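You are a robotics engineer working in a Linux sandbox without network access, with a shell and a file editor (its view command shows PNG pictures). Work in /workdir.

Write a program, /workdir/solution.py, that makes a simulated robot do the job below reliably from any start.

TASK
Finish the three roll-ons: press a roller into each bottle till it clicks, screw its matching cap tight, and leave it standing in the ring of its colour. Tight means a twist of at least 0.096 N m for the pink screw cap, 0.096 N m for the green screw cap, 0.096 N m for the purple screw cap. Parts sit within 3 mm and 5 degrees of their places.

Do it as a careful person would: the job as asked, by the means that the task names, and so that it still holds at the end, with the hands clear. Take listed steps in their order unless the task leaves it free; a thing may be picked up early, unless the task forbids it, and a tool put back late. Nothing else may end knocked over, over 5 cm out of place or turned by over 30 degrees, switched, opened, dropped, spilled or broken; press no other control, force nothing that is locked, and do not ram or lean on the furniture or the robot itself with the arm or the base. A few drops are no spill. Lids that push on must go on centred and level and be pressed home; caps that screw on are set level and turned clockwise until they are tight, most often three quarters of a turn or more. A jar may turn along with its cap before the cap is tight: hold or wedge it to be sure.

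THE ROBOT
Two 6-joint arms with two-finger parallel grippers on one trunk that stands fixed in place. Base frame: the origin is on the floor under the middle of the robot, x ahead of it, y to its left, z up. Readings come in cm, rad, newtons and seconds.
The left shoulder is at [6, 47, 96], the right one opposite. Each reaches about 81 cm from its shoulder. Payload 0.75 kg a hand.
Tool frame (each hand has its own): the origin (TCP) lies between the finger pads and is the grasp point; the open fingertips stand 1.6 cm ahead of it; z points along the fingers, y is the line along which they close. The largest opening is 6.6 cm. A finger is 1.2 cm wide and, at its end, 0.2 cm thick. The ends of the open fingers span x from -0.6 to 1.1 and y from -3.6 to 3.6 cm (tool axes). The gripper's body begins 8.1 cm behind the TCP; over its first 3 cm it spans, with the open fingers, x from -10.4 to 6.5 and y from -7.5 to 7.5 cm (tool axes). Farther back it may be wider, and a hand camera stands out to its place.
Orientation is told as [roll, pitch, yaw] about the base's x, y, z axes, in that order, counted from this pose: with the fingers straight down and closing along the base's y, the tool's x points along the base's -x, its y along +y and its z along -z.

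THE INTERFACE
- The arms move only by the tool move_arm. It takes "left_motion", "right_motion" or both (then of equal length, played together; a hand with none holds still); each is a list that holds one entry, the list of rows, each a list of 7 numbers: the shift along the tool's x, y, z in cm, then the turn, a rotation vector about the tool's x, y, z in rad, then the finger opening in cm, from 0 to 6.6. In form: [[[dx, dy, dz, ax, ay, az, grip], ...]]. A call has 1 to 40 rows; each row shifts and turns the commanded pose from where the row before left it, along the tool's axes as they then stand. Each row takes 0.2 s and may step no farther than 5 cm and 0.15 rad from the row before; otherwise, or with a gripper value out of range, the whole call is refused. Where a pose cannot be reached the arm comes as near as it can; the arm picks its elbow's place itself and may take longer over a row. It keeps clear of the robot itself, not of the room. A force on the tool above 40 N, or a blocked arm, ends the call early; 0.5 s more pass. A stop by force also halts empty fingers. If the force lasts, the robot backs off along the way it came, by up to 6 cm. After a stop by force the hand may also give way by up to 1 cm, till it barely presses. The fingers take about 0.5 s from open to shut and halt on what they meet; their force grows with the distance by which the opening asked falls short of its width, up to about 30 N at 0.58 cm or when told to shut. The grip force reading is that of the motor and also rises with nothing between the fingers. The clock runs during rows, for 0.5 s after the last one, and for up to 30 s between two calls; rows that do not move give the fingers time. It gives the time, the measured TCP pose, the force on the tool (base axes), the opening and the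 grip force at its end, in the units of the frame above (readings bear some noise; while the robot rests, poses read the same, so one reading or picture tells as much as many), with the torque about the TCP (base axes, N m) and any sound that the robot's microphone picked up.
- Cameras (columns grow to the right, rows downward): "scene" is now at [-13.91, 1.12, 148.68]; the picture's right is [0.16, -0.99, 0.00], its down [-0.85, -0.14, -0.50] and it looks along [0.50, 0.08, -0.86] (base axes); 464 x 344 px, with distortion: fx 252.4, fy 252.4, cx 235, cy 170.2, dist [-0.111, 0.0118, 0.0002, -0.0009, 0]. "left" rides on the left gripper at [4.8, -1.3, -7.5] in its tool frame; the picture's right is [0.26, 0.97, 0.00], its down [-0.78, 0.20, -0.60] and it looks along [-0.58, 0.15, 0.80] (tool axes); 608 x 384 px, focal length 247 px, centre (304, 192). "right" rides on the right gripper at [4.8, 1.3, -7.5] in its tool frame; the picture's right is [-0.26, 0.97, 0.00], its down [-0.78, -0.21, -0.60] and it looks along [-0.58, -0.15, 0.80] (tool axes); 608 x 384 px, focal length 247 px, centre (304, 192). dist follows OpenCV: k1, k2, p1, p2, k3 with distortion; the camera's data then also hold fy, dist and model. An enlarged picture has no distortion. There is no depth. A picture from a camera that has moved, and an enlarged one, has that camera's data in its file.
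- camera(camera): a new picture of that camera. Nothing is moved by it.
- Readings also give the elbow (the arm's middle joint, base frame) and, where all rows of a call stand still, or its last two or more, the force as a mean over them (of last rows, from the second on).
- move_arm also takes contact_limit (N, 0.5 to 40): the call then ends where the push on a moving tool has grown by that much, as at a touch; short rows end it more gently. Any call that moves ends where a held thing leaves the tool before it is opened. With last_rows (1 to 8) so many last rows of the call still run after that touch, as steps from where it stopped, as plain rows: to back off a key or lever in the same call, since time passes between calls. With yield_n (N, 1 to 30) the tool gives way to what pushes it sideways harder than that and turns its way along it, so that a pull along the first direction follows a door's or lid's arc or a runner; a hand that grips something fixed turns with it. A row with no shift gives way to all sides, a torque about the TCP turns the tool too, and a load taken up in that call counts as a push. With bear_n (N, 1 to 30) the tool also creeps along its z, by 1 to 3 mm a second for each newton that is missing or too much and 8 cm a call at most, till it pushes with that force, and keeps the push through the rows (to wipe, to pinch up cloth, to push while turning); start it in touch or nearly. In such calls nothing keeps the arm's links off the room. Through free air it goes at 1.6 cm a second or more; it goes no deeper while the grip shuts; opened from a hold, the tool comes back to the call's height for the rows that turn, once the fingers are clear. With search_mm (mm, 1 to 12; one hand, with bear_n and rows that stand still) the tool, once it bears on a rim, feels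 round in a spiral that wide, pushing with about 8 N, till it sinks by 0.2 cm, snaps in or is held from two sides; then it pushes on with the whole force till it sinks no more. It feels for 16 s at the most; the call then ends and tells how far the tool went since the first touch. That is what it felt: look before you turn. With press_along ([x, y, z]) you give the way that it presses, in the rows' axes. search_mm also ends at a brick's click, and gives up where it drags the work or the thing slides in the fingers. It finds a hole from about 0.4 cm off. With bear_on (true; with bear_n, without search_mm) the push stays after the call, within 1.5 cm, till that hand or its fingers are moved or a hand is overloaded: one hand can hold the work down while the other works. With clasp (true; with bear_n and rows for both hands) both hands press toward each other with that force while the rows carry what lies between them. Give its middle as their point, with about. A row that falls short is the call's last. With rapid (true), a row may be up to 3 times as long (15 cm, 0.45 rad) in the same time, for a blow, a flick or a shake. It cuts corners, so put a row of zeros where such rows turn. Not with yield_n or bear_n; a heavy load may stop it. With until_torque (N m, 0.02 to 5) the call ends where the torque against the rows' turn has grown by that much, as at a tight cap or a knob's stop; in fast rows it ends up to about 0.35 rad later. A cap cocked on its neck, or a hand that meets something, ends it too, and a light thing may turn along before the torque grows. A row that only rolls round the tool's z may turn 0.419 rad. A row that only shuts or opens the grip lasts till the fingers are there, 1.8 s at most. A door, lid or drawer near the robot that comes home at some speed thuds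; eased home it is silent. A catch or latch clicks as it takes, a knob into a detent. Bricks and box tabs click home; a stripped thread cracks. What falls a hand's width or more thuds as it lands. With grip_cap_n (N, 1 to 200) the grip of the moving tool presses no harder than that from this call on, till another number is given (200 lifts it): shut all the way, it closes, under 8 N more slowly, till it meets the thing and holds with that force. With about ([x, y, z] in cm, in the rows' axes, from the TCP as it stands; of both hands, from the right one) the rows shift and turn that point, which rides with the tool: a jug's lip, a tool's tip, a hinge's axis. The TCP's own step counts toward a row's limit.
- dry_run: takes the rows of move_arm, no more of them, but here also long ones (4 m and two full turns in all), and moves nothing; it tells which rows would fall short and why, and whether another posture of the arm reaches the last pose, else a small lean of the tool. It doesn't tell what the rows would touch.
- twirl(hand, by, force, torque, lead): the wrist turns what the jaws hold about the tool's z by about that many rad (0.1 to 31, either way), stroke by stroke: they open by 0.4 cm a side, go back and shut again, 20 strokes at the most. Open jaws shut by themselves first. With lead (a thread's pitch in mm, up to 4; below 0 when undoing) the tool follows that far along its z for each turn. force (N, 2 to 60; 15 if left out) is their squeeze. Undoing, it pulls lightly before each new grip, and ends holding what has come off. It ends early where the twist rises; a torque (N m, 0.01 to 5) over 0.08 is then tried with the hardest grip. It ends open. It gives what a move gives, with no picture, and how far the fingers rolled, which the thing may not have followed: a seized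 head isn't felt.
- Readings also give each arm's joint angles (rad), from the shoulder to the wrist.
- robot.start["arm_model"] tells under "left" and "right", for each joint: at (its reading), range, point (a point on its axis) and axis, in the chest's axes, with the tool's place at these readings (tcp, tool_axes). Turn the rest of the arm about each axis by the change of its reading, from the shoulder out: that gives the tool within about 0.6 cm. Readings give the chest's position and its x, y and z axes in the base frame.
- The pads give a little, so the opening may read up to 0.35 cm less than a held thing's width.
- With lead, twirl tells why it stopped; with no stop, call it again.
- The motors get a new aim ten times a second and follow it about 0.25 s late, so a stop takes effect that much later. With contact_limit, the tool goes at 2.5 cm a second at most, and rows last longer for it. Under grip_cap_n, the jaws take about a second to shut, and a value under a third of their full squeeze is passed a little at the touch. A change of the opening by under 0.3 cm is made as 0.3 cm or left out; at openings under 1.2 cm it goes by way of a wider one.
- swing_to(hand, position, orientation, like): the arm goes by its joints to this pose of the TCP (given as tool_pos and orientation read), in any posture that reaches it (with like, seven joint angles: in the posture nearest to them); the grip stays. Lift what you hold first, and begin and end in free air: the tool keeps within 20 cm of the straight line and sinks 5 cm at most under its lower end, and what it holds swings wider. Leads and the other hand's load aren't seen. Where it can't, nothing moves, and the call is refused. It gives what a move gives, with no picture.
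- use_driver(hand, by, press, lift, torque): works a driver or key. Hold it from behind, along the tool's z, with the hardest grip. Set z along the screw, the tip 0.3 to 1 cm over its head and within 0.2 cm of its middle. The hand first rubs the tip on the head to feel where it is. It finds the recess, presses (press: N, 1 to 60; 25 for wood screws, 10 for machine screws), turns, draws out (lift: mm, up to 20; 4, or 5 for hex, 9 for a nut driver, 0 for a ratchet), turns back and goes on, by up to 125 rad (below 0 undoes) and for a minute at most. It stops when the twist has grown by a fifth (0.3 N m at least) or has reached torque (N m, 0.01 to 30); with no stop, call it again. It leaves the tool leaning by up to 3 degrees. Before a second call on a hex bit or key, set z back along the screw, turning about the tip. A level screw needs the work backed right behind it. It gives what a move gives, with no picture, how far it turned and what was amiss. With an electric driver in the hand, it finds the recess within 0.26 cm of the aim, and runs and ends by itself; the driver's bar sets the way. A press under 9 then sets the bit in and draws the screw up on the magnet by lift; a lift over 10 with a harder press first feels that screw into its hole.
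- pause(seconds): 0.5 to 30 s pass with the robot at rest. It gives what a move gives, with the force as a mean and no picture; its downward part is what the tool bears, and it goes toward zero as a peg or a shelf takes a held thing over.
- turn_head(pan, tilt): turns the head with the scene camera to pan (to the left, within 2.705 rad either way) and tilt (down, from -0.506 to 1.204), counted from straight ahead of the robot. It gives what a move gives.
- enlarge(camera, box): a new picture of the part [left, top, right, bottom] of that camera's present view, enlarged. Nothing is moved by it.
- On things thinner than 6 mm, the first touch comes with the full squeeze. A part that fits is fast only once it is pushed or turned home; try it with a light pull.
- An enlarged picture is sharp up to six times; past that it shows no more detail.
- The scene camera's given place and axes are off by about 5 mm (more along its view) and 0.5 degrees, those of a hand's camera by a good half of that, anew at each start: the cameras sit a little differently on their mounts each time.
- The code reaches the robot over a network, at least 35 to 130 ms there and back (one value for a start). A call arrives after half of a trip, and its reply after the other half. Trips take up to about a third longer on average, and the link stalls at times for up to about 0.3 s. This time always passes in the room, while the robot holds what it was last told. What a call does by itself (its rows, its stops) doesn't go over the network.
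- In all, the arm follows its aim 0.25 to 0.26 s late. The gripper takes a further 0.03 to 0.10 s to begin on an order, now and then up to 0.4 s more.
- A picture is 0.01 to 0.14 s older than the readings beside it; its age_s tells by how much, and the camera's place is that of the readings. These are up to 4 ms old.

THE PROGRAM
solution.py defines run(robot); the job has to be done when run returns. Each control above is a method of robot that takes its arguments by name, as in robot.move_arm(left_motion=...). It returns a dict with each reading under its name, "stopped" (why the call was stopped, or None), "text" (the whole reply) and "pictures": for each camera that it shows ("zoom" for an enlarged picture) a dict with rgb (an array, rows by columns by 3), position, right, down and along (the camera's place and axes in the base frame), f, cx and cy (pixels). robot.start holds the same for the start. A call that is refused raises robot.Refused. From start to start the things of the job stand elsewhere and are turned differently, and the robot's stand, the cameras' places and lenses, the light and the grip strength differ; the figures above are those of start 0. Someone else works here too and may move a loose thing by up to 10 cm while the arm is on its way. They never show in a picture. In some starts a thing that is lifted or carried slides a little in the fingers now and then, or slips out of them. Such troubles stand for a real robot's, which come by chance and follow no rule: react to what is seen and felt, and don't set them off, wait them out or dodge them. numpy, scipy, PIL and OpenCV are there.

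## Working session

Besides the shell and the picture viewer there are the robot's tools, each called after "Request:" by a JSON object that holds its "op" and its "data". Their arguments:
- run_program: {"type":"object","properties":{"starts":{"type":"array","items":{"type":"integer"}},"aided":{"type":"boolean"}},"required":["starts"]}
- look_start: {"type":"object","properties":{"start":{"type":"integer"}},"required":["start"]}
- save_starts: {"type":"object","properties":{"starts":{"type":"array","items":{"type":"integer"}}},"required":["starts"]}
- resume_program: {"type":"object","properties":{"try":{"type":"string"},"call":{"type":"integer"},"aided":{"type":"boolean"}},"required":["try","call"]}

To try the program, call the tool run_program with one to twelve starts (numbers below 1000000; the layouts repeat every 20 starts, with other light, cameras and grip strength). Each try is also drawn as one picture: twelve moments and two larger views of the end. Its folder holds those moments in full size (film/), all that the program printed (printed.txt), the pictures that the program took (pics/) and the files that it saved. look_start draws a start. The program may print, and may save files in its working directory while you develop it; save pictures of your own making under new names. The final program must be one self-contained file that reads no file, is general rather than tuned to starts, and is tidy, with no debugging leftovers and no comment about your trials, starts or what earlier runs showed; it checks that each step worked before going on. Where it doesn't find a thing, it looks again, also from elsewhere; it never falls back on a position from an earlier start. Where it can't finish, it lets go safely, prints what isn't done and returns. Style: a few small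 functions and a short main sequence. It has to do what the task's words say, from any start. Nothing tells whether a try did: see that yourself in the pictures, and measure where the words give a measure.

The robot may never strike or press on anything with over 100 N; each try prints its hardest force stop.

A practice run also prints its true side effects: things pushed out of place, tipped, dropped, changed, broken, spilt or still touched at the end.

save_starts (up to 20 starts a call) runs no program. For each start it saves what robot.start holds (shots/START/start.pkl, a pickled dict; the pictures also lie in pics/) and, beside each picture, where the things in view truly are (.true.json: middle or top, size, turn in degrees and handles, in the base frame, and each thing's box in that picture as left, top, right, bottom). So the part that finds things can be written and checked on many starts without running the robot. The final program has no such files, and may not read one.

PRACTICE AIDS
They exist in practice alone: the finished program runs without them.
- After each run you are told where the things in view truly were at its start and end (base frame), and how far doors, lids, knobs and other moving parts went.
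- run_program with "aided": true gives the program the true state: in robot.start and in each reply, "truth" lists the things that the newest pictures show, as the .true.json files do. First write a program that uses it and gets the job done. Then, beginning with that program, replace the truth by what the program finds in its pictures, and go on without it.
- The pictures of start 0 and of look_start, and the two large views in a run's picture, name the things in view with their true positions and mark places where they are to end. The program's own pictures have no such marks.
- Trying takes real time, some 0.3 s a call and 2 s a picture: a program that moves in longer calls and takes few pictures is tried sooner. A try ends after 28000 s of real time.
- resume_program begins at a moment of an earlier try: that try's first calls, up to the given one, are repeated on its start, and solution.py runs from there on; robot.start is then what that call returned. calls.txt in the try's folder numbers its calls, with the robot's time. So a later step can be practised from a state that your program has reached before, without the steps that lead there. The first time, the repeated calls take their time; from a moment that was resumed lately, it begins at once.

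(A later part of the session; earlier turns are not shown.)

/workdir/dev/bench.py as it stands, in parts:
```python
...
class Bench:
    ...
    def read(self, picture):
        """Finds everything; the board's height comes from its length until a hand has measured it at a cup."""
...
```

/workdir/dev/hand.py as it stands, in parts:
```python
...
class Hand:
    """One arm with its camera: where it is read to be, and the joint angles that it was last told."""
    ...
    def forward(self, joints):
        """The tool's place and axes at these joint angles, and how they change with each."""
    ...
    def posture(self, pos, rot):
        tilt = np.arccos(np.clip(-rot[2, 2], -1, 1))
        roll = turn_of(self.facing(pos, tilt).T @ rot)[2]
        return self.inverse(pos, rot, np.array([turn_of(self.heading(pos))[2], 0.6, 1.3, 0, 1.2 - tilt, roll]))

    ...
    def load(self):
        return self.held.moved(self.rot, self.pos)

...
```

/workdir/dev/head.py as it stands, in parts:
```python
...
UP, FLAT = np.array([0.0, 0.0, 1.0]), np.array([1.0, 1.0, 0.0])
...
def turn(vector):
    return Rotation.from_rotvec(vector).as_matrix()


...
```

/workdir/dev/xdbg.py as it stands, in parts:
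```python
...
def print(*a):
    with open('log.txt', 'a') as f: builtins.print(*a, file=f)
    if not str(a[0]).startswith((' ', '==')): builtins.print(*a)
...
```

Request:
{"op": "run_program", "data": {"starts": [1071,31,54,55,56,57,58,59,60,61,62,63], "aided": true}}

```text
start 1071: the program ran to its end; ended at 1232 s after 842 calls; force stops 0; side effects: none; picture: runs/053_start1071/film.png
truly, at the start (base frame, cm): counter stand middle [56.6, -3.8, 76.2], turned -48.0 degrees; rose bottle middle [40.8, 17.7, 78.7], turned -48.0 degrees; mint bottle middle [48.5, 9.1, 78.7], turned -48.0 degrees; lavender bottle middle [39.8, 9.1, 78.7], turned -48.0 degrees; roller middle [30.2, 6.3, 76.4], turned -48.0 degrees; pink screw cap middle [63.6, -27.6, 76.6], turned -48.0 degrees; roller middle [33.9, 2.2, 76.4], turned -48.0 degrees; green screw cap middle [73.1, -22.5, 76.6], turned -48.0 degrees; roller middle [37.5, -1.9, 76.4], turned -48.0 degrees; purple screw cap middle [63.8, -18.7, 76.6], turned -48.0 degrees; roll-on kit board middle [53.9, -6.1, 74.9], turned -48.0 degrees; roll-on leaflet middle [76.5, 20.7, 87.3], turned -40.0 degrees
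truly, at the end (base frame, cm): counter stand middle [57.0, -3.4, 76.2], turned -49.0 degrees; rose bottle middle [53.5, 0.7, 79.7], turned -83.0 degrees; mint bottle middle [57.0, -3.4, 79.7], turned -76.0 degrees; lavender bottle middle [60.5, -7.5, 79.7], turned -78.0 degrees; pink screw cap middle [53.5, 0.7, 84.1], turned 163.0 degrees; roller middle [53.5, 0.7, 84.2], turned -63.0 degrees; green screw cap middle [57.0, -3.4, 84.1], turned 160.0 degrees; roller middle [60.5, -7.5, 84.2], turned -67.0 degrees; purple screw cap middle [60.5, -7.5, 84.1], turned 140.0 degrees
cpu 96 calls 842

start 31: the program ran to its end; ended at 1451 s after 1009 calls; force stops 0; side effects: none; picture: runs/053_start31/film.png
truly, at the start (base frame, cm): counter stand middle [56.6, -3.8, 76.2], turned -48.0 degrees; rose bottle middle [40.8, 17.7, 78.7], turned -48.0 degrees; mint bottle middle [48.5, 9.1, 78.7], turned -48.0 degrees; lavender bottle middle [39.8, 9.1, 78.7], turned -48.0 degrees; roller middle [30.2, 6.3, 76.4], turned -48.0 degrees; pink screw cap middle [63.6, -27.6, 76.6], turned -48.0 degrees; roller middle [33.9, 2.2, 76.4], turned -48.0 degrees; green screw cap middle [73.1, -22.5, 76.6], turned -48.0 degrees; roller middle [37.5, -1.9, 76.4], turned -48.0 degrees; purple screw cap middle [63.8, -18.7, 76.6], turned -48.0 degrees; roll-on kit board middle [53.9, -6.1, 74.9], turned -48.0 degrees
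truly, at the end (base frame, cm): counter stand middle [57.1, -3.3, 76.2], turned -48.0 degrees; rose bottle middle [53.5, 0.8, 79.7], turned -89.0 degrees; mint bottle middle [57.1, -3.2, 79.7], turned 176.0 degrees; lavender bottle middle [60.7, -7.3, 79.7], turned -79.0 degrees; pink screw cap middle [53.5, 0.8, 84.1], turned 149.0 degrees; roller middle [53.5, 0.8, 84.2], turned -73.0 degrees; green screw cap middle [57.1, -3.2, 84.1], turned 45.0 degrees; roller middle [60.7, -7.3, 84.2], turned -70.0 degrees; purple screw cap middle [60.7, -7.3, 84.1], turned 138.0 degrees
Trouble: the purple bottle has slipped
Trouble: stopped in row 7 (left hand): the held thing left the tool; the commanded pose is now the measured one
Trouble: the green bottle is not seen where it was
cpu 108 calls 1009

start 54: the program ran to its end; ended at 1257 s after 861 calls; force stops 0; side effects: none; picture: runs/053_start54/film.png
truly, at the start (base frame, cm): counter stand middle [56.4, -5.1, 76.2], turned -44.0 degrees; rose bottle middle [39.1, 15.1, 78.7], turned -44.0 degrees; mint bottle middle [47.4, 7.1, 78.7], turned -44.0 degrees; lavender bottle middle [38.7, 6.5, 78.7], turned -44.0 degrees; roller middle [29.4, 3.0, 76.4], turned -44.0 degrees; pink screw cap middle [65.2, -28.3, 76.6], turned -44.0 degrees; roller middle [33.4, -0.9, 76.4], turned -44.0 degrees; green screw cap middle [74.3, -22.5, 76.6], turned -44.0 degrees; roller middle [37.3, -4.7, 76.4], turned -44.0 degrees; purple screw cap middle [64.7, -19.5, 76.6], turned -44.0 degrees
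truly, at the end (base frame, cm): counter stand middle [56.9, -4.6, 76.2], turned -45.0 degrees; rose bottle middle [53.1, -0.8, 79.7], turned -70.0 degrees; mint bottle middle [56.9, -4.5, 79.7], turned -71.0 degrees; lavender bottle middle [60.7, -8.4, 79.7], turned -74.0 degrees; pink screw cap middle [53.1, -0.8, 84.1], turned 157.0 degrees; roller middle [53.1, -0.8, 84.2], turned -55.0 degrees; green screw cap middle [56.9, -4.5, 84.1], turned 154.0 degrees; roller middle [60.7, -8.4, 84.2], turned -71.0 degrees; purple screw cap middle [60.7, -8.4, 84.1], turned 141.0 degrees
cpu 97 calls 861

start 55: the program ran to its end; ended at 1207 s after 851 calls; force stops 0; side effects: none; picture: runs/053_start55/film.png
truly, at the start (base frame, cm): counter stand middle [56.3, -4.7, 76.2], turned -48.0 degrees; rose bottle middle [40.3, 16.6, 78.7], turned -48.0 degrees; mint bottle middle [48.1, 8.1, 78.7], turned -48.0 degrees; lavender bottle middle [39.4, 8.0, 78.7], turned -48.0 degrees; roller middle [29.9, 5.0, 76.4], turned -48.0 degrees; pink screw cap middle [63.8, -28.4, 76.6], turned -48.0 degrees; roller middle [33.6, 0.9, 76.4], turned -48.0 degrees; green screw cap middle [73.2, -23.2, 76.6], turned -48.0 degrees; roller middle [37.3, -3.1, 76.4], turned -48.0 degrees; purple screw cap middle [63.8, -19.5, 76.6], turned -48.0 degrees; roll-on kit board middle [53.8, -7.1, 74.9], turned -48.0 degrees
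truly, at the end (base frame, cm): counter stand middle [56.8, -4.3, 76.2], turned -48.0 degrees; rose bottle middle [53.2, -0.3, 79.7], turned -77.0 degrees; mint bottle middle [56.9, -4.2, 79.7], turned -80.0 degrees; lavender bottle middle [60.4, -8.3, 79.7], turned -83.0 degrees; pink screw cap middle [53.2, -0.3, 84.1], turned 166.0 degrees; roller middle [53.2, -0.3, 84.2], turned -56.0 degrees; green screw cap middle [56.9, -4.2, 84.1], turned 158.0 degrees; roller middle [60.4, -8.3, 84.2], turned -74.0 degrees; purple screw cap middle [60.4, -8.3, 84.1], turned 135.0 degrees
cpu 101 calls 851

start 56: the program ran to its end; ended at 1207 s after 809 calls; force stops 0; side effects: none; picture: runs/053_start56/film.png
truly, at the start (base frame, cm): counter stand middle [55.9, -5.8, 76.2], turned -47.0 degrees; rose bottle middle [39.7, 15.3, 78.7], turned -47.0 degrees; mint bottle middle [47.5, 6.9, 78.7], turned -47.0 degrees; lavender bottle middle [38.8, 6.7, 78.7], turned -47.0 degrees; roller middle [29.4, 3.7, 76.4], turned -47.0 degrees; pink screw cap middle [63.6, -29.4, 76.6], turned -47.0 degrees; roller middle [33.1, -0.3, 76.4], turned -47.0 degrees; green screw cap middle [72.9, -24.1, 76.6], turned -47.0 degrees; roller middle [36.9, -4.4, 76.4], turned -47.0 degrees; purple screw cap middle [63.5, -20.6, 76.6], turned -47.0 degrees
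truly, at the end (base frame, cm): counter stand middle [56.8, -5.4, 76.2], turned -48.0 degrees; rose bottle middle [53.2, -1.5, 79.7], turned -77.0 degrees; mint bottle middle [56.9, -5.4, 79.7], turned -81.0 degrees; lavender bottle middle [60.5, -9.3, 79.7], turned -77.0 degrees; pink screw cap middle [53.2, -1.5, 84.1], turned 161.0 degrees; roller middle [53.2, -1.5, 84.2], turned -59.0 degrees; green screw cap middle [56.9, -5.4, 84.1], turned 144.0 degrees; roller middle [60.5, -9.3, 84.2], turned -69.0 degrees; purple screw cap middle [60.5, -9.3, 84.1], turned 145.0 degrees
cpu 93 calls 809

start 57: the program ran to its end; ended at 1331 s after 915 calls; force stops 0; side effects: none; picture: runs/053_start57/film.png
truly, at the start (base frame, cm): counter stand middle [56.7, -4.0, 76.2], turned -45.0 degrees; rose bottle middle [39.8, 16.6, 78.7], turned -45.0 degrees; mint bottle middle [47.9, 8.4, 78.7], turned -45.0 degrees; lavender bottle middle [39.2, 8.0, 78.7], turned -45.0 degrees; roller middle [29.8, 4.6, 76.4], turned -45.0 degrees; pink screw cap middle [65.1, -27.3, 76.6], turned -45.0 degrees; roller middle [33.7, 0.7, 76.4], turned -45.0 degrees; green screw cap middle [74.3, -21.7, 76.6], turned -45.0 degrees; roller middle [37.6, -3.2, 76.4], turned -45.0 degrees; purple screw cap middle [64.8, -18.5, 76.6], turned -45.0 degrees; roll-on kit board middle [54.2, -6.4, 74.9], turned -45.0 degrees
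truly, at the end (base frame, cm): counter stand middle [57.1, -3.6, 76.2], turned -45.0 degrees; rose bottle middle [53.3, 0.2, 79.7], turned -82.0 degrees; mint bottle middle [57.1, -3.5, 79.7], turned -78.0 degrees; lavender bottle middle [60.9, -7.4, 79.7], turned -78.0 degrees; pink screw cap middle [53.3, 0.2, 84.1], turned 152.0 degrees; roller middle [53.3, 0.2, 84.2], turned -63.0 degrees; green screw cap middle [57.1, -3.5, 84.1], turned 145.0 degrees; roller middle [60.9, -7.4, 84.2], turned -68.0 degrees; purple screw cap middle [60.9, -7.4, 84.1], turned 138.0 degrees
cpu 107 calls 915

start 58: the program ran to its end; ended at 1198 s after 828 calls; force stops 0; side effects: none; picture: runs/053_start58/film.png
truly, at the start (base frame, cm): counter stand middle [57.0, -4.6, 76.2], turned -45.0 degrees; rose bottle middle [40.2, 16.0, 78.7], turned -45.0 degrees; mint bottle middle [48.2, 7.8, 78.7], turned -45.0 degrees; lavender bottle middle [39.5, 7.4, 78.7], turned -45.0 degrees; roller middle [30.2, 4.0, 76.4], turned -45.0 degrees; pink screw cap middle [65.3, -28.0, 76.6], turned -45.0 degrees; roller middle [34.1, 0.1, 76.4], turned -45.0 degrees; green screw cap middle [74.6, -22.4, 76.6], turned -45.0 degrees; roller middle [37.9, -3.8, 76.4], turned -45.0 degrees; purple screw cap middle [65.0, -19.2, 76.6], turned -45.0 degrees; roll-on kit board middle [54.5, -7.1, 74.9], turned -45.0 degrees
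truly, at the end (base frame, cm): counter stand middle [57.7, -4.2, 76.2], turned -45.0 degrees; rose bottle middle [53.9, -0.3, 79.7], turned -85.0 degrees; mint bottle middle [57.8, -4.1, 79.7], turned -79.0 degrees; lavender bottle middle [61.5, -8.0, 79.7], turned -83.0 degrees; pink screw cap middle [53.9, -0.3, 84.1], turned 147.0 degrees; roller middle [53.9, -0.3, 84.2], turned -68.0 degrees; green screw cap middle [57.8, -4.1, 84.1], turned 148.0 degrees; roller middle [61.5, -8.0, 84.2], turned -74.0 degrees; purple screw cap middle [61.5, -8.0, 84.1], turned 137.0 degrees
cpu 89 calls 828

start 59: the program ran to its end; ended at 1200 s after 855 calls; force stops 0; side effects: none; picture: runs/053_start59/film.png
truly, at the start (base frame, cm): counter stand middle [57.0, -5.0, 76.2], turned -44.0 degrees; rose bottle middle [39.8, 15.3, 78.7], turned -44.0 degrees; mint bottle middle [48.0, 7.3, 78.7], turned -44.0 degrees; lavender bottle middle [39.4, 6.7, 78.7], turned -44.0 degrees; roller middle [30.1, 3.2, 76.4], turned -44.0 degrees; pink screw cap middle [65.8, -28.2, 76.6], turned -44.0 degrees; roller middle [34.0, -0.7, 76.4], turned -44.0 degrees; green screw cap middle [74.9, -22.5, 76.6], turned -44.0 degrees; roller middle [37.9, -4.5, 76.4], turned -44.0 degrees; purple screw cap middle [65.3, -19.4, 76.6], turned -44.0 degrees; roll-on kit board middle [54.6, -7.5, 74.9], turned -44.0 degrees
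truly, at the end (base frame, cm): counter stand middle [57.6, -4.4, 76.2], turned -45.0 degrees; rose bottle middle [53.8, -0.6, 79.7], turned -77.0 degrees; mint bottle middle [57.6, -4.4, 79.7], turned -70.0 degrees; lavender bottle middle [61.4, -8.2, 79.7], turned -79.0 degrees; pink screw cap middle [53.8, -0.6, 84.1], turned 160.0 degrees; roller middle [53.8, -0.6, 84.2], turned -65.0 degrees; green screw cap middle [57.6, -4.4, 84.1], turned 163.0 degrees; roller middle [61.4, -8.2, 84.2], turned -71.0 degrees; purple screw cap middle [61.4, -8.2, 84.1], turned 139.0 degrees
cpu 97 calls 855

start 60: the program ran to its end; ended at 1157 s after 833 calls; force stops 0; side effects: none; picture: runs/053_start60/film.png
truly, at the start (base frame, cm): counter stand middle [56.5, -4.4, 76.2], turned -47.0 degrees; rose bottle middle [40.4, 16.8, 78.7], turned -47.0 degrees; mint bottle middle [48.2, 8.3, 78.7], turned -47.0 degrees; lavender bottle middle [39.5, 8.2, 78.7], turned -47.0 degrees; roller middle [30.0, 5.2, 76.4], turned -47.0 degrees; pink screw cap middle [64.0, -28.1, 76.6], turned -47.0 degrees; roller middle [33.7, 1.1, 76.4], turned -47.0 degrees; green screw cap middle [73.4, -22.8, 76.6], turned -47.0 degrees; roller middle [37.5, -2.9, 76.4], turned -47.0 degrees; purple screw cap middle [64.0, -19.2, 76.6], turned -47.0 degrees
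truly, at the end (base frame, cm): counter stand middle [56.8, -4.2, 76.2], turned -47.0 degrees; rose bottle middle [37.5, 4.3, 76.5], turned -18.0 degrees; mint bottle middle [56.8, -4.2, 79.7], turned -78.0 degrees; lavender bottle middle [60.5, -8.2, 79.7], turned -80.0 degrees; pink screw cap middle [36.1, 0.2, 76.5], turned 162.0 degrees; roller middle [36.1, 0.1, 76.5], turned -18.0 degrees; green screw cap middle [56.8, -4.2, 84.1], turned 154.0 degrees; roller middle [60.5, -8.2, 84.2], turned -71.0 degrees; purple screw cap middle [60.5, -8.2, 84.1], turned 138.0 degrees
Trouble: stopped in row 6 (right hand): the held thing left the tool; the commanded pose is now the measured one
Trouble: the pink bottle is not seen
Trouble: the pink bottle is not seen
Trouble: the pink bottle is not seen
Trouble: the pink bottle is not seen
Trouble: the pink bottle is not seen
Not done: the pink roll-on
cpu 96 calls 833

start 61: the program ran to its end; ended at 1267 s after 867 calls; force stops 0; side effects: none; picture: runs/053_start61/film.png
truly, at the start (base frame, cm): counter stand middle [56.5, -5.1, 76.2], turned -45.0 degrees; rose bottle middle [39.4, 15.4, 78.7], turned -45.0 degrees; mint bottle middle [47.6, 7.3, 78.7], turned -45.0 degrees; lavender bottle middle [38.9, 6.7, 78.7], turned -45.0 degrees; pink screw cap middle [65.1, -28.4, 76.6], turned -45.0 degrees; green screw cap middle [74.2, -22.7, 76.6], turned -45.0 degrees; roller middle [37.4, -4.4, 76.4], turned -45.0 degrees; purple screw cap middle [64.7, -19.5, 76.6], turned -45.0 degrees; roll-on leaflet middle [64.7, 22.4, 87.3], turned -45.0 degrees; roll-on kit board middle [54.0, -7.5, 74.9], turned -45.0 degrees
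truly, at the end (base frame, cm): counter stand middle [57.0, -4.5, 76.2], turned -45.0 degrees; rose bottle middle [53.2, -0.7, 79.7], turned -71.0 degrees; mint bottle middle [57.0, -4.5, 79.7], turned -76.0 degrees; lavender bottle middle [60.8, -8.4, 79.7], turned -78.0 degrees; pink screw cap middle [53.2, -0.7, 84.1], turned 150.0 degrees; roller middle [53.2, -0.7, 84.2], turned -55.0 degrees; green screw cap middle [57.0, -4.5, 84.1], turned 143.0 degrees; roller middle [60.8, -8.4, 84.2], turned -71.0 degrees; purple screw cap middle [60.8, -8.4, 84.1], turned 141.0 degrees
cpu 85 calls 867

start 62: the program ran to its end; ended at 1190 s after 826 calls; force stops 0; side effects: none; picture: runs/053_start62/film.png
truly, at the start (base frame, cm): counter stand middle [56.0, -5.2, 76.2], turned -48.0 degrees; rose bottle middle [40.0, 16.1, 78.7], turned -48.0 degrees; mint bottle middle [47.8, 7.6, 78.7], turned -48.0 degrees; lavender bottle middle [39.1, 7.5, 78.7], turned -48.0 degrees; roller middle [29.6, 4.5, 76.4], turned -48.0 degrees; pink screw cap middle [63.4, -28.9, 76.6], turned -48.0 degrees; roller middle [33.3, 0.5, 76.4], turned -48.0 degrees; green screw cap middle [72.8, -23.7, 76.6], turned -48.0 degrees; roller middle [37.0, -3.6, 76.4], turned -48.0 degrees; purple screw cap middle [63.4, -20.1, 76.6], turned -48.0 degrees; roll-on kit board middle [53.4, -7.6, 74.9], turned -48.0 degrees; roll-on leaflet middle [74.8, 23.4, 87.3], turned -62.0 degrees
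truly, at the end (base frame, cm): counter stand middle [56.5, -4.8, 76.2], turned -48.0 degrees; rose bottle middle [52.9, -0.8, 79.7], turned -82.0 degrees; mint bottle middle [56.6, -4.8, 79.7], turned -85.0 degrees; lavender bottle middle [60.1, -8.7, 79.7], turned -83.0 degrees; pink screw cap middle [52.9, -0.8, 84.1], turned 153.0 degrees; roller middle [52.9, -0.8, 84.2], turned -67.0 degrees; green screw cap middle [56.6, -4.8, 84.1], turned 148.0 degrees; roller middle [60.1, -8.7, 84.2], turned -76.0 degrees; purple screw cap middle [60.1, -8.7, 84.1], turned 135.0 degrees
cpu 84 calls 826

start 63: the program ran to its end; ended at 1210 s after 816 calls; force stops 0; side effects: none; picture: runs/053_start63/film.png
truly, at the start (base frame, cm): counter stand middle [57.3, -4.5, 76.2], turned -48.0 degrees; rose bottle middle [41.5, 17.0, 78.7], turned -48.0 degrees; mint bottle middle [49.1, 8.4, 78.7], turned -48.0 degrees; lavender bottle middle [40.4, 8.4, 78.7], turned -48.0 degrees; roller middle [30.9, 5.5, 76.4], turned -48.0 degrees; pink screw cap middle [64.4, -28.2, 76.6], turned -48.0 degrees; roller middle [34.6, 1.4, 76.4], turned -48.0 degrees; green screw cap middle [73.9, -23.1, 76.6], turned -48.0 degrees; roller middle [38.2, -2.7, 76.4], turned -48.0 degrees; purple screw cap middle [64.6, -19.4, 76.6], turned -48.0 degrees
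truly, at the end (base frame, cm): counter stand middle [57.9, -3.8, 76.2], turned -47.0 degrees; rose bottle middle [54.2, 0.1, 79.7], turned -76.0 degrees; mint bottle middle [57.9, -3.8, 79.7], turned -78.0 degrees; lavender bottle middle [61.6, -7.7, 79.7], turned -80.0 degrees; pink screw cap middle [54.2, 0.1, 84.1], turned 158.0 degrees; roller middle [54.2, 0.1, 84.2], turned -57.0 degrees; green screw cap middle [57.9, -3.8, 84.1], turned 150.0 degrees; roller middle [61.6, -7.7, 84.2], turned -69.0 degrees; purple screw cap middle [61.6, -7.7, 84.1], turned 139.0 degrees
cpu 104 calls 816
```

```bash
cd /workdir && grep -n -B22 -A8 'held thing left the tool; the' runs/053_start60/log.txt | cut -c1-220 | tail -42; tail -12 runs/053_start60/trace.txt | cut -c1-230; grep -h 'left the tool\|has slipped' runs/0[2-5]*/log.txt | grep -v '^ ' | sort | uniq -c
```

```text
193-    grip l t 620.9 pos [36.9  11.26 84.31] q [1.52 1.06 2.91] lead [-2 -5 -2  0 -1 -9] F [-3.3, 3.4, 2.3] Tz 0.0 op 2.81 
194-    wind_back l t 620.9 pos [36.9  11.26 84.31] q [1.52 1.06 2.91] lead [-2 -5 -2  0 -1 -9] F [-3.3, 3.4, 2.3] Tz 0.0 op 2.81 
195-  #102 c450 r TRUNK pink m 0.87 foot [36.61 12.01 82.03] ax [0.03 0.01] moved [-0.86  0.61 -0.31] tool [ 1.98  0.97 13.7 ]
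196-  #103 c451 r TRUNK pink m 0.92 foot [36.63 12.   82.05] ax [0.03 0.02] moved [-0.05 -0.03  0.02] tool [ 1.97  0.96 13.68]
197-  #104 c453 r TRUNK pink m 0.80 foot [36.71 11.94 82.33] ax [0.03 0.02] moved [ 0.09 -0.06  0.1 ] tool [ 2.15 -0.2   6.9 ]
198-  #105 c455 r TRUNK pink m 0.75 foot [36.77 11.9  82.49] ax [0.03 0.02] moved [ 0.06 -0.04  0.07] tool [ 2.43 -0.15  3.74]
199-    grip r t 644.4 pos [36.57 11.42 84.99] q [ 1.56 -0.8   0.  ] lead [  1 -51  -9   8  -7  -3] F [-0.6, -0.8, 0.4] Tz -0.02 op 3.11 
200-    tighten True 19 D 6 6 9 5 8 10 12 11 8 7 14 10 5 8 10 8 12 30 40 | L 6 4 6 10 14 23 | op [2.81 2.81 2.81]
201-    grip l t 669.6 pos [37.06 11.33 93.12] q [ 1.4   1.29 -0.89] lead [  0 -29  -8   5  -2 -11] F [1.1, 0.5, 0.0] Tz 0.01 op 2.81 
202-    release r t 673.9 pos [34.26  6.21 86.61] q [ 1.85 -0.97  0.  ] lead [  3 -44   3   2  -8  -3] F [3.0, 5.1, -4.3] Tz 0.01 op 5.99 
203-    lower l t 684.8 pos [37.13 11.3  84.14] q [ 1.54  1.03 -0.87] lead [  0   0   5   4  -8 -10] F [0.6, -0.6, 16.5] Tz 0.04 op 2.81 
204-    lowered 1.92 of 4.00, short 2.08
205-    release l t 689.3 pos [36.78 11.27 90.29] q [ 1.48  1.19 -0.87] lead [  2 -42 -16   0   3  -8] F [0.1, -1.1, -3.4] Tz -0.05 op 4.81 
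206-  #106 c503 survey level 74.6 TIGpu[61.  -7.7] 0.55 OPEgr[47.7  9. ] 0.47 TIGpi[36.6 12.4] 0.58 CAPgr[ 73.1 -22.1] 0.98 RINgr[56.2 -3.7] 0.52 RINpi[52.5  0.2] 0.49 CUPwh[29.3  5.8] 0.36
207-        true rose bottle [37.1, 11.9, 78.7] yaw -68.0 tilt 0
208-        true pink screw cap [37.1, 11.9, 83.1] yaw 171.0 tilt 0
209-== put_in_ring call 503 cpu 53 the pink bottle
210-  #107 c507 r TIGHT pink m 0.80 foot [37.2  11.63 74.49] ax [0.01 0.01] moved [ 0.61 -0.81 -0.11] tool [ 2.88 -0.97 14.13]
211-  #108 c508 r TIGHT pink m 0.78 foot [37.22 11.64 74.54] ax [0.   0.01] moved [ 0.01 -0.02  0.05] tool [ 2.81 -0.99 14.08]
212-  #109 c510 r TIGHT pink m 0.81 foot [37.21 11.75 74.56] ax [0.01 0.01] moved [-0.02  0.09  0.01] tool [ 3.02 -0.09  9.55]
213-  #110 c512 r TIGHT pink m 0.74 foot [37.24 11.79 74.66] ax [0.   0.01] moved [0.   0.02 0.08] tool [2.86 0.11 6.35]
214-    grip r t 721.3 pos [37.24 11.87 79.8 ] q [ 1.13  0.41 -0.03] lead [  0 -35 -15  10   2 -12] F [1.4, 1.5, -0.2] Tz -0.04 op 3.11 
215:    ! 523 move_arm t 725.6 stopped in row 6 (right hand): the held thing left the tool; the commanded pose is now the measured one
216:Trouble: stopped in row 6 (right hand): the held thing left the tool; the commanded pose is now the measured one
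217-== clear_hands call 523 cpu 54
218-    release r t 730.1 pos [39.25  4.27 92.46] q [ 1.38  0.55 -0.03] lead [  2 -54   4 -16  -6  10] F [5.0, 7.8, -1.5] Tz -0.02 op 5.48 
219-  #111 c531 survey level 74.6 TIGpu[61.1 -7.9] 0.54 OPEgr[47.8  8.9] 0.44 CAPgr[ 73.1 -22.2] 0.99 RINgr[56.3 -3.8] 0.56 RINpi[52.6  0.1] 0.45 CUPwh[29.3  5.7] 0.29 CUPwh[33.2  1.5] 0.17
220-        true rose bottle [37.6, 4.3, 76.5] yaw -19.0 tilt 90
221-        true pink screw cap [36.2, 0.2, 76.5] yaw 161.0 tilt 90
222-Trouble: the pink bottle is not seen
223-== clear_hands call 531 cpu 56
224-  #112 c534 survey level 74.6 TIGpu[60.8 -7.8] 0.55 OPEgr[47.5  8.9] 0.46 CAPgr[ 72.8 -22.2] 0.97 RINgr[56.1 -3.8] 0.53 RINpi[52.3  0.1] 0.48 CUPwh[29.1  5.7] 0.25
c816 r want [-0.04  0.05  0.  ] miss [ 0.06 -0.04 -0.01] tw [-4 -1  0] dq [  1   1  -1 -10   0   9] lead [  0 -11 -12   9  -7  -8] sl [ -4 -58 -14] [  0 -10   2] F [-7.7, -6.3, -0.2] op 3.11 
c817 r want [-0.06  0.04  0.  ] miss [0.03 0.07 0.01] tw [-4 -1  0] dq [ 2  2 -4 -2  2  4] lead [ -1 -14  -7  11  -9 -12] sl [ -4 -58 -14] [ -1 -10   2] F [-5.4, -4.8, 0.6] op 3.11 
c818 r want [-0.03 -0.07  0.  ] miss [-0.    0.14  0.07] tw [2 2 1] dq [-1 -1  0 11 -1 -8] lead [ -4 -59   5   0  -8  -4] sl [ -4 -59 -14] [ -1 -10   5] F [5.5, 4.8, -3.6] op 3.11 
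c819 r want [ 0.   -0.14  0.  ] miss [-0.01 -0.06 -0.07] tw [-1  3  0] dq [-2 -3  7 -2 -1  0] lead [ -4 -58   3   1  -7  -4] sl [ -4 -59 -14] [ -1 -10   4] F [8.4, 6.6, -4.4] op 3.11 
c820 r want [ 0.    0.   -0.45] miss [-0.05 -0.15  0.  ] tw [-2  5 -6] dq [-1  5  5 -3 -5  8] lead [ -3  -7  -1   5 -11 -12] sl [ -4 -59 -14] [-1 -8  1] F [-6.8, -4.9, 3.8] op 3.11 
c821 r want [ 0.05  0.15 -0.45] miss [ 0.09  0.06 -0.11] tw [ 0 -3  3] dq [  1  16  -8   5 -14 -14] lead [  0 -12  -8   5  -9  -8] sl [ -4 -59 -11] [  0 -11   1] F [-4.0, -4.0, 1.1] op 3.11 
c822 r want [-0.09 -0.06 -0.45] miss [0.05 0.06 0.14] tw [ 0 -6  2] dq [  1   3   7  -4 -13   5] lead [-1 -9  1 10 -6 -9] sl [ -4 -59 -11] [  0 -10   1] F [2.4, 1.7, 0.8] op 3.11 
c823 r want [-0.05 -0.06 -0.45] miss [ 0.   -0.02 -0.06] tw [ 4  4 -5] dq [-2  8  1 10 -4  1] lead [ -3 -10   0   5  -4 -11] sl [ -3 -59 -11] [  0 -10   1] F [-6.0, -4.4, 3.9] op 3.11 
c824 r want [ 0.    0.02 -0.45] miss [0.09 0.05 0.45] tw [ 3 -7  8] dq [ -1   2   0   5  -8 -20] lead [  1  -3  -1 -11  -7   6] sl [ -3 -59 -11] [  0 -10   1] F [-4.9, -2.8, 6.0] op 3.11 
c825 r want [-0.09 -0.05 -0.45] miss [0.12 0.1  0.44] tw [  1 -12   0] dq [  4   1   0 -23  -5  28] lead [-1  3 -1  4 -2 -5] sl [ -3 -59 -11] [  0 -10   1] F [-9.5, -7.0, 7.9] op 3.11 
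c828 r want [-2.7  -2.38  4.8 ] miss [0.1  0.14 0.61] tw [ 7 -9 -1] dq [  -1 -214  224    1  -21   -2] lead [ -4 -51   4   8  -7 -10] sl [ -4 -54 -11] [  0 -10   3] F [7.9, 6.6, -1.8] op 3.77 
c829 r want [0.   0.   8.14] miss [-0.02 -0.19 -0.01] tw [-4  2 -6] dq [  -1 -108  -94  -19  206   23] lead [ -4 -51 -15   6   2  -6] sl [ -4 -52 -13] [  0 -10   3] F [-2.2, -0.2, -3.1] op 3.77 
      1 Trouble: stopped in row 11 (left hand): the held thing left the tool; the commanded pose is now the measured one
      1 Trouble: stopped in row 6 (right hand): the held thing left the tool; the commanded pose is now the measured one
      2 Trouble: stopped in row 7 (left hand): the held thing left the tool; the commanded pose is now the measured one
      1 Trouble: the pink bottle has slipped
      2 Trouble: the purple bottle has slipped
```

View /workdir/runs/053_start60/film.png

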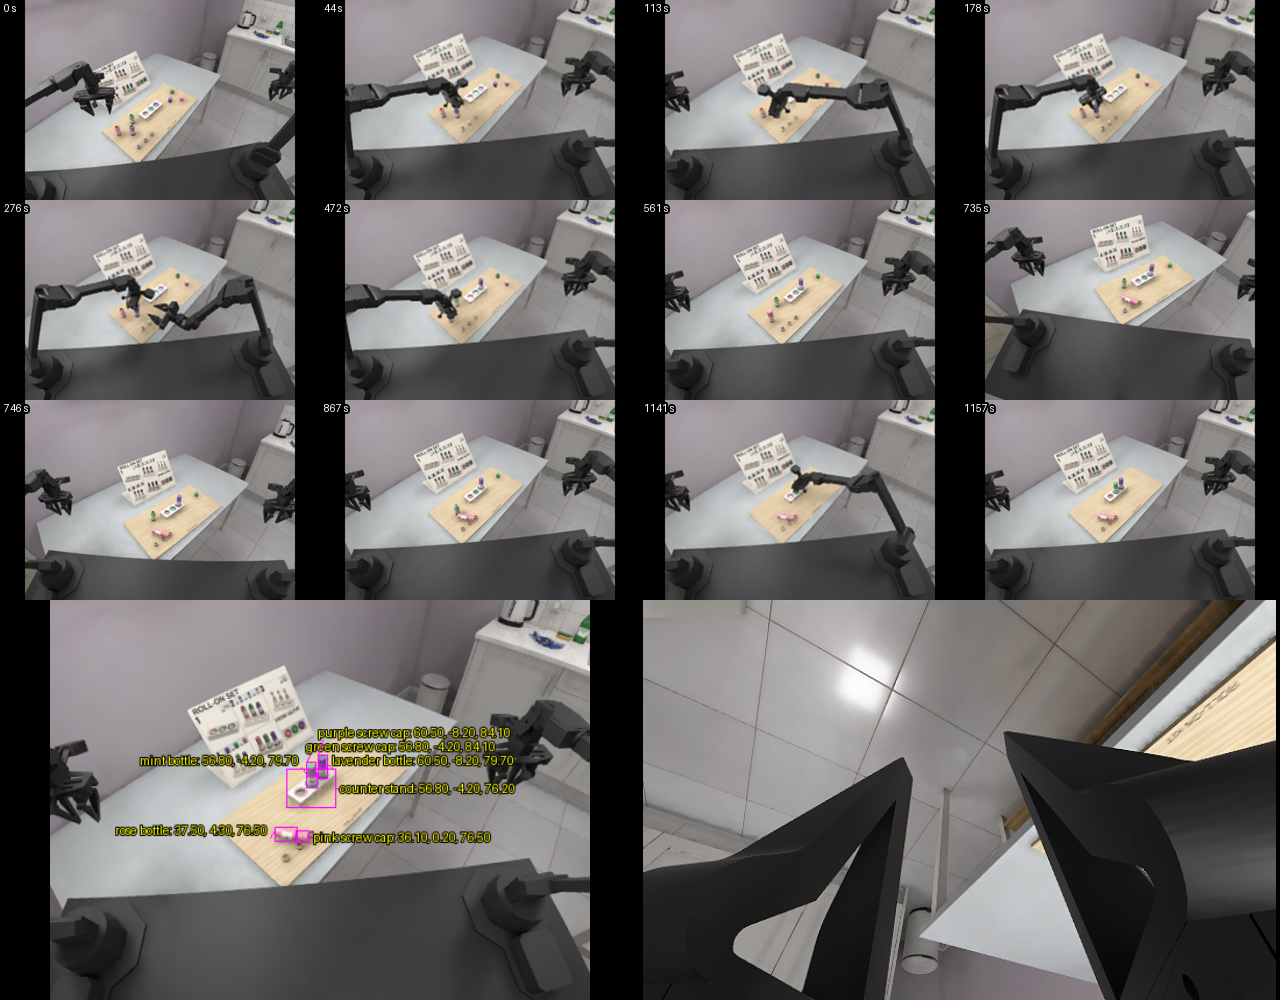

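```bash
cd /workdir && for f in $(grep -l '^Trouble.*\(left the tool\|has slipped\)' runs/0[2-5]*/log.txt); do echo "## $f"; grep -B3 -A7 '^Trouble.*\(left the tool\|has slipped\)' $f | grep -v 'survey\|clear_hands\|^    !' | cut -c1-135; done 2>&1 | head -90; cat dev/e13.py dev/e12.py | head -50; python -c "
import pickle; s=pickle.load(open('shots/0/start.pkl','rb')); print(s['arm_model']['left']['range'])"
```

```text
## runs/035_start28/log.txt
    grip l t 1030.8 pos [41.16  8.6  84.28] q [1.25 1.18 2.9 ] lead [  1 -41  -7   0  -2   1] F [-1.8, 1.5, 0.1] Tz 0.02 op 2.74 
    wind_back l t 1030.8 pos [41.16  8.6  84.28] q [1.25 1.18 2.9 ] lead [  1 -41  -7   0  -2   1] F [-1.8, 1.5, 0.1] Tz 0.02 op 2.74 
Trouble: stopped in row 11 (left hand): the held thing left the tool; the commanded pose is now the measured one
    release l t 1045.1 pos [41.06  8.72 97.28] q [0.97 1.57 2.9 ] lead [  2 -53 -14  -1   3  -1] F [-0.4, -0.5, -5.0] Tz 0.04 op 5.51 
    release r t 1051.3 pos [31.7  -5.71 85.95] q [ 2.3  -1.29 -0.01] lead [  0 -36   0   2  -6   1] F [2.7, 4.0, -5.1] Tz -0.02 op 5.47
        true mint bottle [41.8, 9.0, 78.7] yaw -59.0 tilt 0
        true green screw cap [41.8, 9.0, 83.2] yaw 23.0 tilt 0
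== screw_cap call 719 cpu 73 the green bottle
## runs/037_start43/log.txt
  #109 c493 r TIGHT pink m 0.68 foot [37.38 11.61 75.24] ax [ 0.   -0.04] moved [-0.09  0.02  0.05] tool [2.45 0.1  9.52]
  #110 c495 r TIGHT pink m 0.66 foot [37.34 11.54 75.19] ax [-0.   -0.05] moved [-0.05  0.02  0.02] tool [2.7  0.   6.61]
    grip r t 738.6 pos [37.05 10.86 79.73] q [ 1.15  0.45 -0.02] lead [ -2 -51 -12   7  -2  -8] F [-1.3, -2.1, -0.4] Tz -0.02 op 3.07 
Trouble: the pink bottle has slipped
    lower r t 755.8 pos [37.15 10.99 84.01] q [ 1.13  0.53 -0.  ] lead [ -4  -7  10   9 -10 -13] F [1.7, 1.2, 6.5] Tz 0.02 op 2.74 
    lowered 3.97 of 10.50, short 6.53
    release r t 760.7 pos [35.4   7.88 89.08] q [1.34 0.53 0.  ] lead [ -4 -50   3   3   0  -3] F [4.0, 7.9, -1.4] Tz 0.05 op 4.74 
== put_in_ring call 522 cpu 62 the pink bottle
  #112 c526 r TIGHT pink m 0.79 foot [37.6  11.53 75.33] ax [ 0.   -0.05] moved [-0.16  0.59  1.05] tool [ 1.89  0.5  13.83]
## runs/037_start51/log.txt
    grip l t 708.0 pos [38.16 10.05 84.71] q [1.48 1.04 2.9 ] lead [  0 -22   1   5  -3  -9] F [2.6, -3.8, 1.2] Tz -0.01 op 2.81 
    wind_back l t 708.0 pos [38.16 10.05 84.71] q [1.48 1.04 2.9 ] lead [  0 -22   1   5  -3  -9] F [2.6, -3.8, 1.2] Tz -0.01 op 2.81 
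Trouble: stopped in row 7 (left hand): the held thing left the tool; the commanded pose is now the measured one
    release l t 721.8 pos [37.7  10.38 94.31] q [1.34 1.31 2.89] lead [  2 -46  -9   2   2  -8] F [-0.4, 0.3, -4.0] Tz -0.01 op 5.48 
    release r t 727.5 pos [29.81 -2.57 86.1 ] q [ 2.24 -1.25 -0.  ] lead [  1 -41   1   2  -4  -1] F [1.6, 3.2, -5.5] Tz 0.06 op 5.55 
        true pink screw cap [38.5, 11.3, 83.3] yaw 18.0 tilt 0
== screw_cap call 518 cpu 61 the pink bottle
  #114 c522 l LOOSE pink m 0.67 foot [39.14  9.65 74.78] ax [-0.03  0.02] moved [ 1.1  -2.38  0.08] tool [ 2.4   0.18 19.97]
## runs/044_start45/log.txt
    grip r t 341.4 pos [40.    6.96 80.01] q [ 1.3   0.36 -0.07] lead [ -2 -30  -4  -7  -6   2] F [-1.8, -1.6, 0.5] Tz 0.01 op 3.07 
    carry r t 351.1 pos [ 58.08 -10.29  88.32] q [ 1.26  0.54 -0.05] lead [  1 -49  -5  -7  -5  10] F [0.7, 1.6, -3.5] Tz -0.01 op 3.02
  #46 c247 r TIGHT purple m 0.62 foot [ 57.99 -10.16  80.66] ax [ 0.02 -0.02] moved [-0.29  0.09 -2.59] tool [4.65 0.04 6.08] LOAD 1
Trouble: the purple bottle has slipped
    carry r t 363.1 pos [40.32  6.97 90.62] q [ 1.21  0.61 -0.03] lead [  2 -12 -12   3  -3  -2] F [-4.3, -7.7, -1.3] Tz 0.04 op 3.02 
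    lower r t 391.9 pos [40.36  7.16 82.63] q [ 1.28  0.41 -0.05] lead [ 2  5 -1 -8 13 18] F [-0.9, -2.0, 8.2] Tz 0.06 op 3.02 
    lowered 7.99 of 10.50, short 2.51
    release r t 396.8 pos [38.34  4.08 87.55] q [ 1.47  0.4  -0.05] lead [ -3 -44  -7   3   8  -6] F [4.1, 6.6, -1.7] Tz 0.0 op 5.02 
        true lavender bottle [40.1, 7.2, 78.7] yaw -59.0 tilt 0
## runs/053_start31/log.txt
    grip r t 319.1 pos [40.66  8.52 79.39] q [ 1.18  0.41 -0.06] lead [ -3 -38 -10   7  -3  -3] F [1.6, 1.3, -0.4] Tz -0.01 op 3.07 
    carry r t 328.1 pos [56.77 -9.85 87.71] q [ 1.32  0.49 -0.06] lead [  2  -8 -18   1   3  -1] F [-7.3, -5.6, -1.4] Tz 0.03 op 3.07 
  #45 c233 r TIGHT purple m 0.80 foot [56.82 -9.92 79.97] ax [-0.01  0.  ] moved [-0.01 -0.15 -2.83] tool [ 4.72 -0.07  6.11] LOAD 1
Trouble: the purple bottle has slipped
    carry r t 339.0 pos [40.68  8.72 90.37] q [ 1.1   0.65 -0.04] lead [ 2 -9 -3  7 -7 -1] F [0.6, -0.4, 1.4] Tz 0.01 op 3.07 
    lower r t 364.9 pos [40.89  8.93 82.24] q [ 1.17  0.45 -0.05] lead [  0  -4   0   8  14 -11] F [3.3, 3.5, 8.7] Tz 0.0 op 3.07 
    lowered 8.13 of 10.50, short 2.37
    release r t 369.8 pos [38.87  5.85 87.09] q [ 1.38  0.44 -0.05] lead [ -3 -52  -1  13  -6 -16] F [5.6, 7.7, -2.3] Tz 0.01 op 5.06 
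== put_in_ring call 264 cpu 31 the purple bottle
--
    grip l t 1117.9 pos [41.46  8.32 84.69] q [1.28 1.13 2.91] lead [ -3 -42  -8   2   6  -7] F [5.7, -6.9, 0.7] Tz -0.02 op 2.78 
    wind_back l t 1117.9 pos [41.46  8.32 84.69] q [1.28 1.13 2.91] lead [ -3 -42  -8   2   6  -7] F [5.7, -6.9, 0.7] Tz -0.02 op 2.78 
Trouble: stopped in row 7 (left hand): the held thing left the tool; the commanded pose is now the measured one
    release l t 1131.4 pos [41.12  8.69 94.5 ] q [1.12 1.41 2.91] lead [ -2 -55 -15   0   1  -1] F [-0.9, 0.3, -3.6] Tz 0.04 op 5.54 
    release r t 1137.2 pos [31.38 -7.78 86.08] q [ 2.37 -1.35  0.  ] lead [  1 -35  -1  -3  -8   9] F [1.3, 3.0, -5.9] Tz 0.01 op 5.47 
        true mint bottle [41.8, 9.7, 78.7] yaw -65.0 tilt 0
        true green screw cap [41.8, 9.7, 83.2] yaw 17.0 tilt 0
== screw_cap call 818 cpu 91 the green bottle
## runs/053_start60/log.txt
  #110 c512 r TIGHT pink m 0.74 foot [37.24 11.79 74.66] ax [0.   0.01] moved [0.   0.02 0.08] tool [2.86 0.11 6.35]
    grip r t 721.3 pos [37.24 11.87 79.8 ] q [ 1.13  0.41 -0.03] lead [  0 -35 -15  10   2 -12] F [1.4, 1.5, -0.2] Tz -0.04 op 3.11 
Trouble: stopped in row 6 (right hand): the held thing left the tool; the commanded pose is now the measured one
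    release r t 730.1 pos [39.25  4.27 92.46] q [ 1.38  0.55 -0.03] lead [  2 -54   4 -16  -6  10] F [5.0, 7.8, -1.5] Tz -0.02 op 5.48 
        true rose bottle [37.6, 4.3, 76.5] yaw -19.0 tilt 90
        true pink screw cap [36.2, 0.2, 76.5] yaw 161.0 tilt 90
Trouble: the pink bottle is not seen

def run(robot):
    robot = Spy(robot)
    hands = left, right = Hand(robot, "left"), Hand(robot, "right")
    left.mate, right.mate = right, left
    bench = Bench(); bench.states.update(purple=None, pink=None, green=LOADED)
    bench.cup = Thing(CUPPED, 'white', [37.62, -5.22, 75.21], [-0.03, 0.05, 1])
    finish(robot, hands, bench, 'green'); print(bench.states)

def drive(h, way):
    before = h.joints
    lead, asked = h.told - before, abs(way) > [0.0005, 0.001, 0.001, 0.002, 0.001, 0.004]
    taut = np.where(way > 0, np.maximum(lead, h.slack[1]), np.minimum(lead, h.slack[0]))
    taut = before + np.where(asked, taut, lead)
    h.steer(taut, taut + way, pace=0.3)
    h.learn(way * asked, before)
def nudge(h, shift, js):
    rates = h.forward(h.joints)[2]; way = np.zeros(6)
    way[js] = np.linalg.solve(rates[:3, js], shift)
    if -0.004 < way[1] < 0: way[1] = 0
    drive(h, way)
def run(robot):
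    hands = left, right = Hand(robot, "left"), Hand(robot, "right")
    left.mate, right.mate = right, left; left.park(); right.park(); np.set_printoptions(precision=2, suppress=True, linewidth=200)
    for h, p, tilt in ((right, np.array([46, 2, 88.]), 0.75), (left, np.array([44, 8, 88.]), 0.2)):
        rot = h.facing(p, tilt); H = h.heading(p)
        h.swing(p + 3 * UP, rot)
        for name, js in (('full', None), ('012', [0, 1, 2]), ('014', [0, 1, 4]), ('314', [3, 1, 4])):
            rng = np.random.default_rng(1); E = []; D = []
            for rep in range(4):
                h.glide(p + 3 * UP, rot); h.reach(p, rot, 0.2, 0.4); r0 = h.rot
                for k in range(3):
                    goal = h.pos + np.r_[rng.uniform(-0.22, 0.22, 2), 0]; e = []
                    for t in range(2):
                        if js: nudge(h, (goal - h.pos) * [1, 1, 0], js)
                        else: h.glide(np.r_[goal[:2], h.pos[2]], r0)
                        e += list((h.pos - goal) @ H)
                    E.append(e)
                    for t in range(2):
                        goal = np.r_[goal[:2], h.pos[2] - 0.45]
                        if js: nudge(h, goal - h.pos, js)
                        else: h.glide(goal, r0, 0.3)
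                        D.append(np.r_[(h.pos - goal) @ H, np.linalg.norm(turn_of(h.rot @ r0.T))])
            E, D = np.array(E), np.array(D)
            print(h.side, name, 'aim rms', np.sqrt((E ** 2).mean(0)), 'max', abs(E).max(0), '| down rms', np.sqrt((D ** 2).mean(0))[:3], 'max', abs(D).max(0))
        h.park()
[[-3.05433, 3.05433], [-1.81514, 1.22173], [0.0, 0.0], [0.03491, 3.10669], [-3.05433, 3.05433], [-1.8326, 2.19911], [-3.05433, 3.05433]]
```

```bash
cd /workdir && cat > tmp/q8.py <<'E'
for f in 'head vision shapes bench hand dbg'.split(): exec(open(f'dev/{f}.py').read())
class R: start=pickle.load(open('shots/0/start.pkl','rb'))
hands=[Hand(R,s) for s in ('left','right')]
print(hands[0].pivots[:2])
def ease(h,poses):
    J=np.array([h.posture(*p) for p in poses])
    miss=max(np.linalg.norm(h.forward(j)[0]-p[0]) for j,p in zip(J,poses))
    return min(0.5,*(5*(1.22-J[:,1])),*(J[:,2]-0.25),*J[:,4],*(3.05-abs(J[:,5])),1-10*miss)
for c in ([38,11],[41,8],[44,4],[48,0],[53,-5]):
    out=[]
    for nod in (0.0,0.15,0.3,0.45):
        row=''
        for a in np.arange(12)*np.pi/6:
            ax=np.array([np.cos(a),np.sin(a),0]); p=np.array([*c,77.2])+ax*7.5
            rot=np.array([-ax,np.cross(UP,ax),-UP]).T@turn([0,nod,0])
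            assert rot[:,2]@ax<=0 and np.linalg.det(rot)>0
            e=[ease(h,[(p,rot)]) for h in hands]
            row+='B' if min(e)>0.05 else 'L' if e[0]>0.05 else 'R' if e[1]>0.05 else '.'
        out.append(row)
    print(c,out)
E
python tmp/q8.py
```

```text
[[ 5.99 46.99 91.19]
 [ 5.99 46.99 95.99]]
[38, 11] ['LLLL.....RLL', 'LLL....R.RLL', 'LLL....R.R..', '.LL....R.RR.']
[41, 8] ['LLLL...R.RLL', '.LL....R.R..', '.LL...RR.R..', '.LL...RR.RR.']
[44, 4] ['.LLL..RR.R..', '..L...RRRR..', '..L...RRRRR.', '..L...RRRRR.']
[48, 0] ['...L..RRRR..', '......RRRR..', '......RRRR..', '......RRRR..']
[53, -5] ['......RRRR..', '......RRRR..', '......RRRR..', '......RRRR..']
```

```bash
cd /workdir && python - <<'E'
s=open('tmp/q8.py').read()
s=s[:s.index('for c in (')]+'''
for c in ([38,11],[41,8],[44,4],[48,0],[53,-5]):
    out=[]
    for opts in ([(8.5,0.3,b) for b in (-.3,0,.3)],[(8.5,n,b) for b in (-.3,0,.3) for n in (.15,.45)],[(8.5,n,b) for b in (-.3,0,.3) for n in (.15,.45)]+[(5,.4,b) for b in (-.3,0,.3)]):
        row=''
        for a in np.arange(12)*np.pi/6:
            ax=np.array([np.cos(a),np.sin(a),0])
            e=[max(ease(h,[(np.array([*c,77.4])+ax*(g-1),np.array([-ax,np.cross(UP,ax),-UP]).T@turn([b,0,0])@turn([0,nod,0]))]) for g,nod,b in opts) for h in hands]
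            row+='B' if min(e)>0.05 else 'L' if e[0]>0.05 else 'R' if e[1]>0.05 else '.'
        out.append(row)
    print(c,out)
'''
open('tmp/q9.py','w').write(s)
E
python tmp/q9.py
```

```text
[[ 5.99 46.99 91.19]
 [ 5.99 46.99 95.99]]
[38, 11] ['LLL.LLRR.BR.', 'LLLLLLRR.BBL', 'LLLLLLRR.BBL']
[41, 8] ['LLL.LLRR.RR.', 'LLLLLLRR.BR.', 'LLLLLLRR.BR.']
[44, 4] ['.LL.LRRRRRR.', '.LLLLBRRRRR.', '.LLLLBRRRRR.']
[48, 0] ['..L..RRRRRR.', '..LL.RRRRRR.', '..LL.RRRRRR.']
[53, -5] ['.....RRRRRR.', '...L.RRRRRR.', '...L.RRRRRR.']
```

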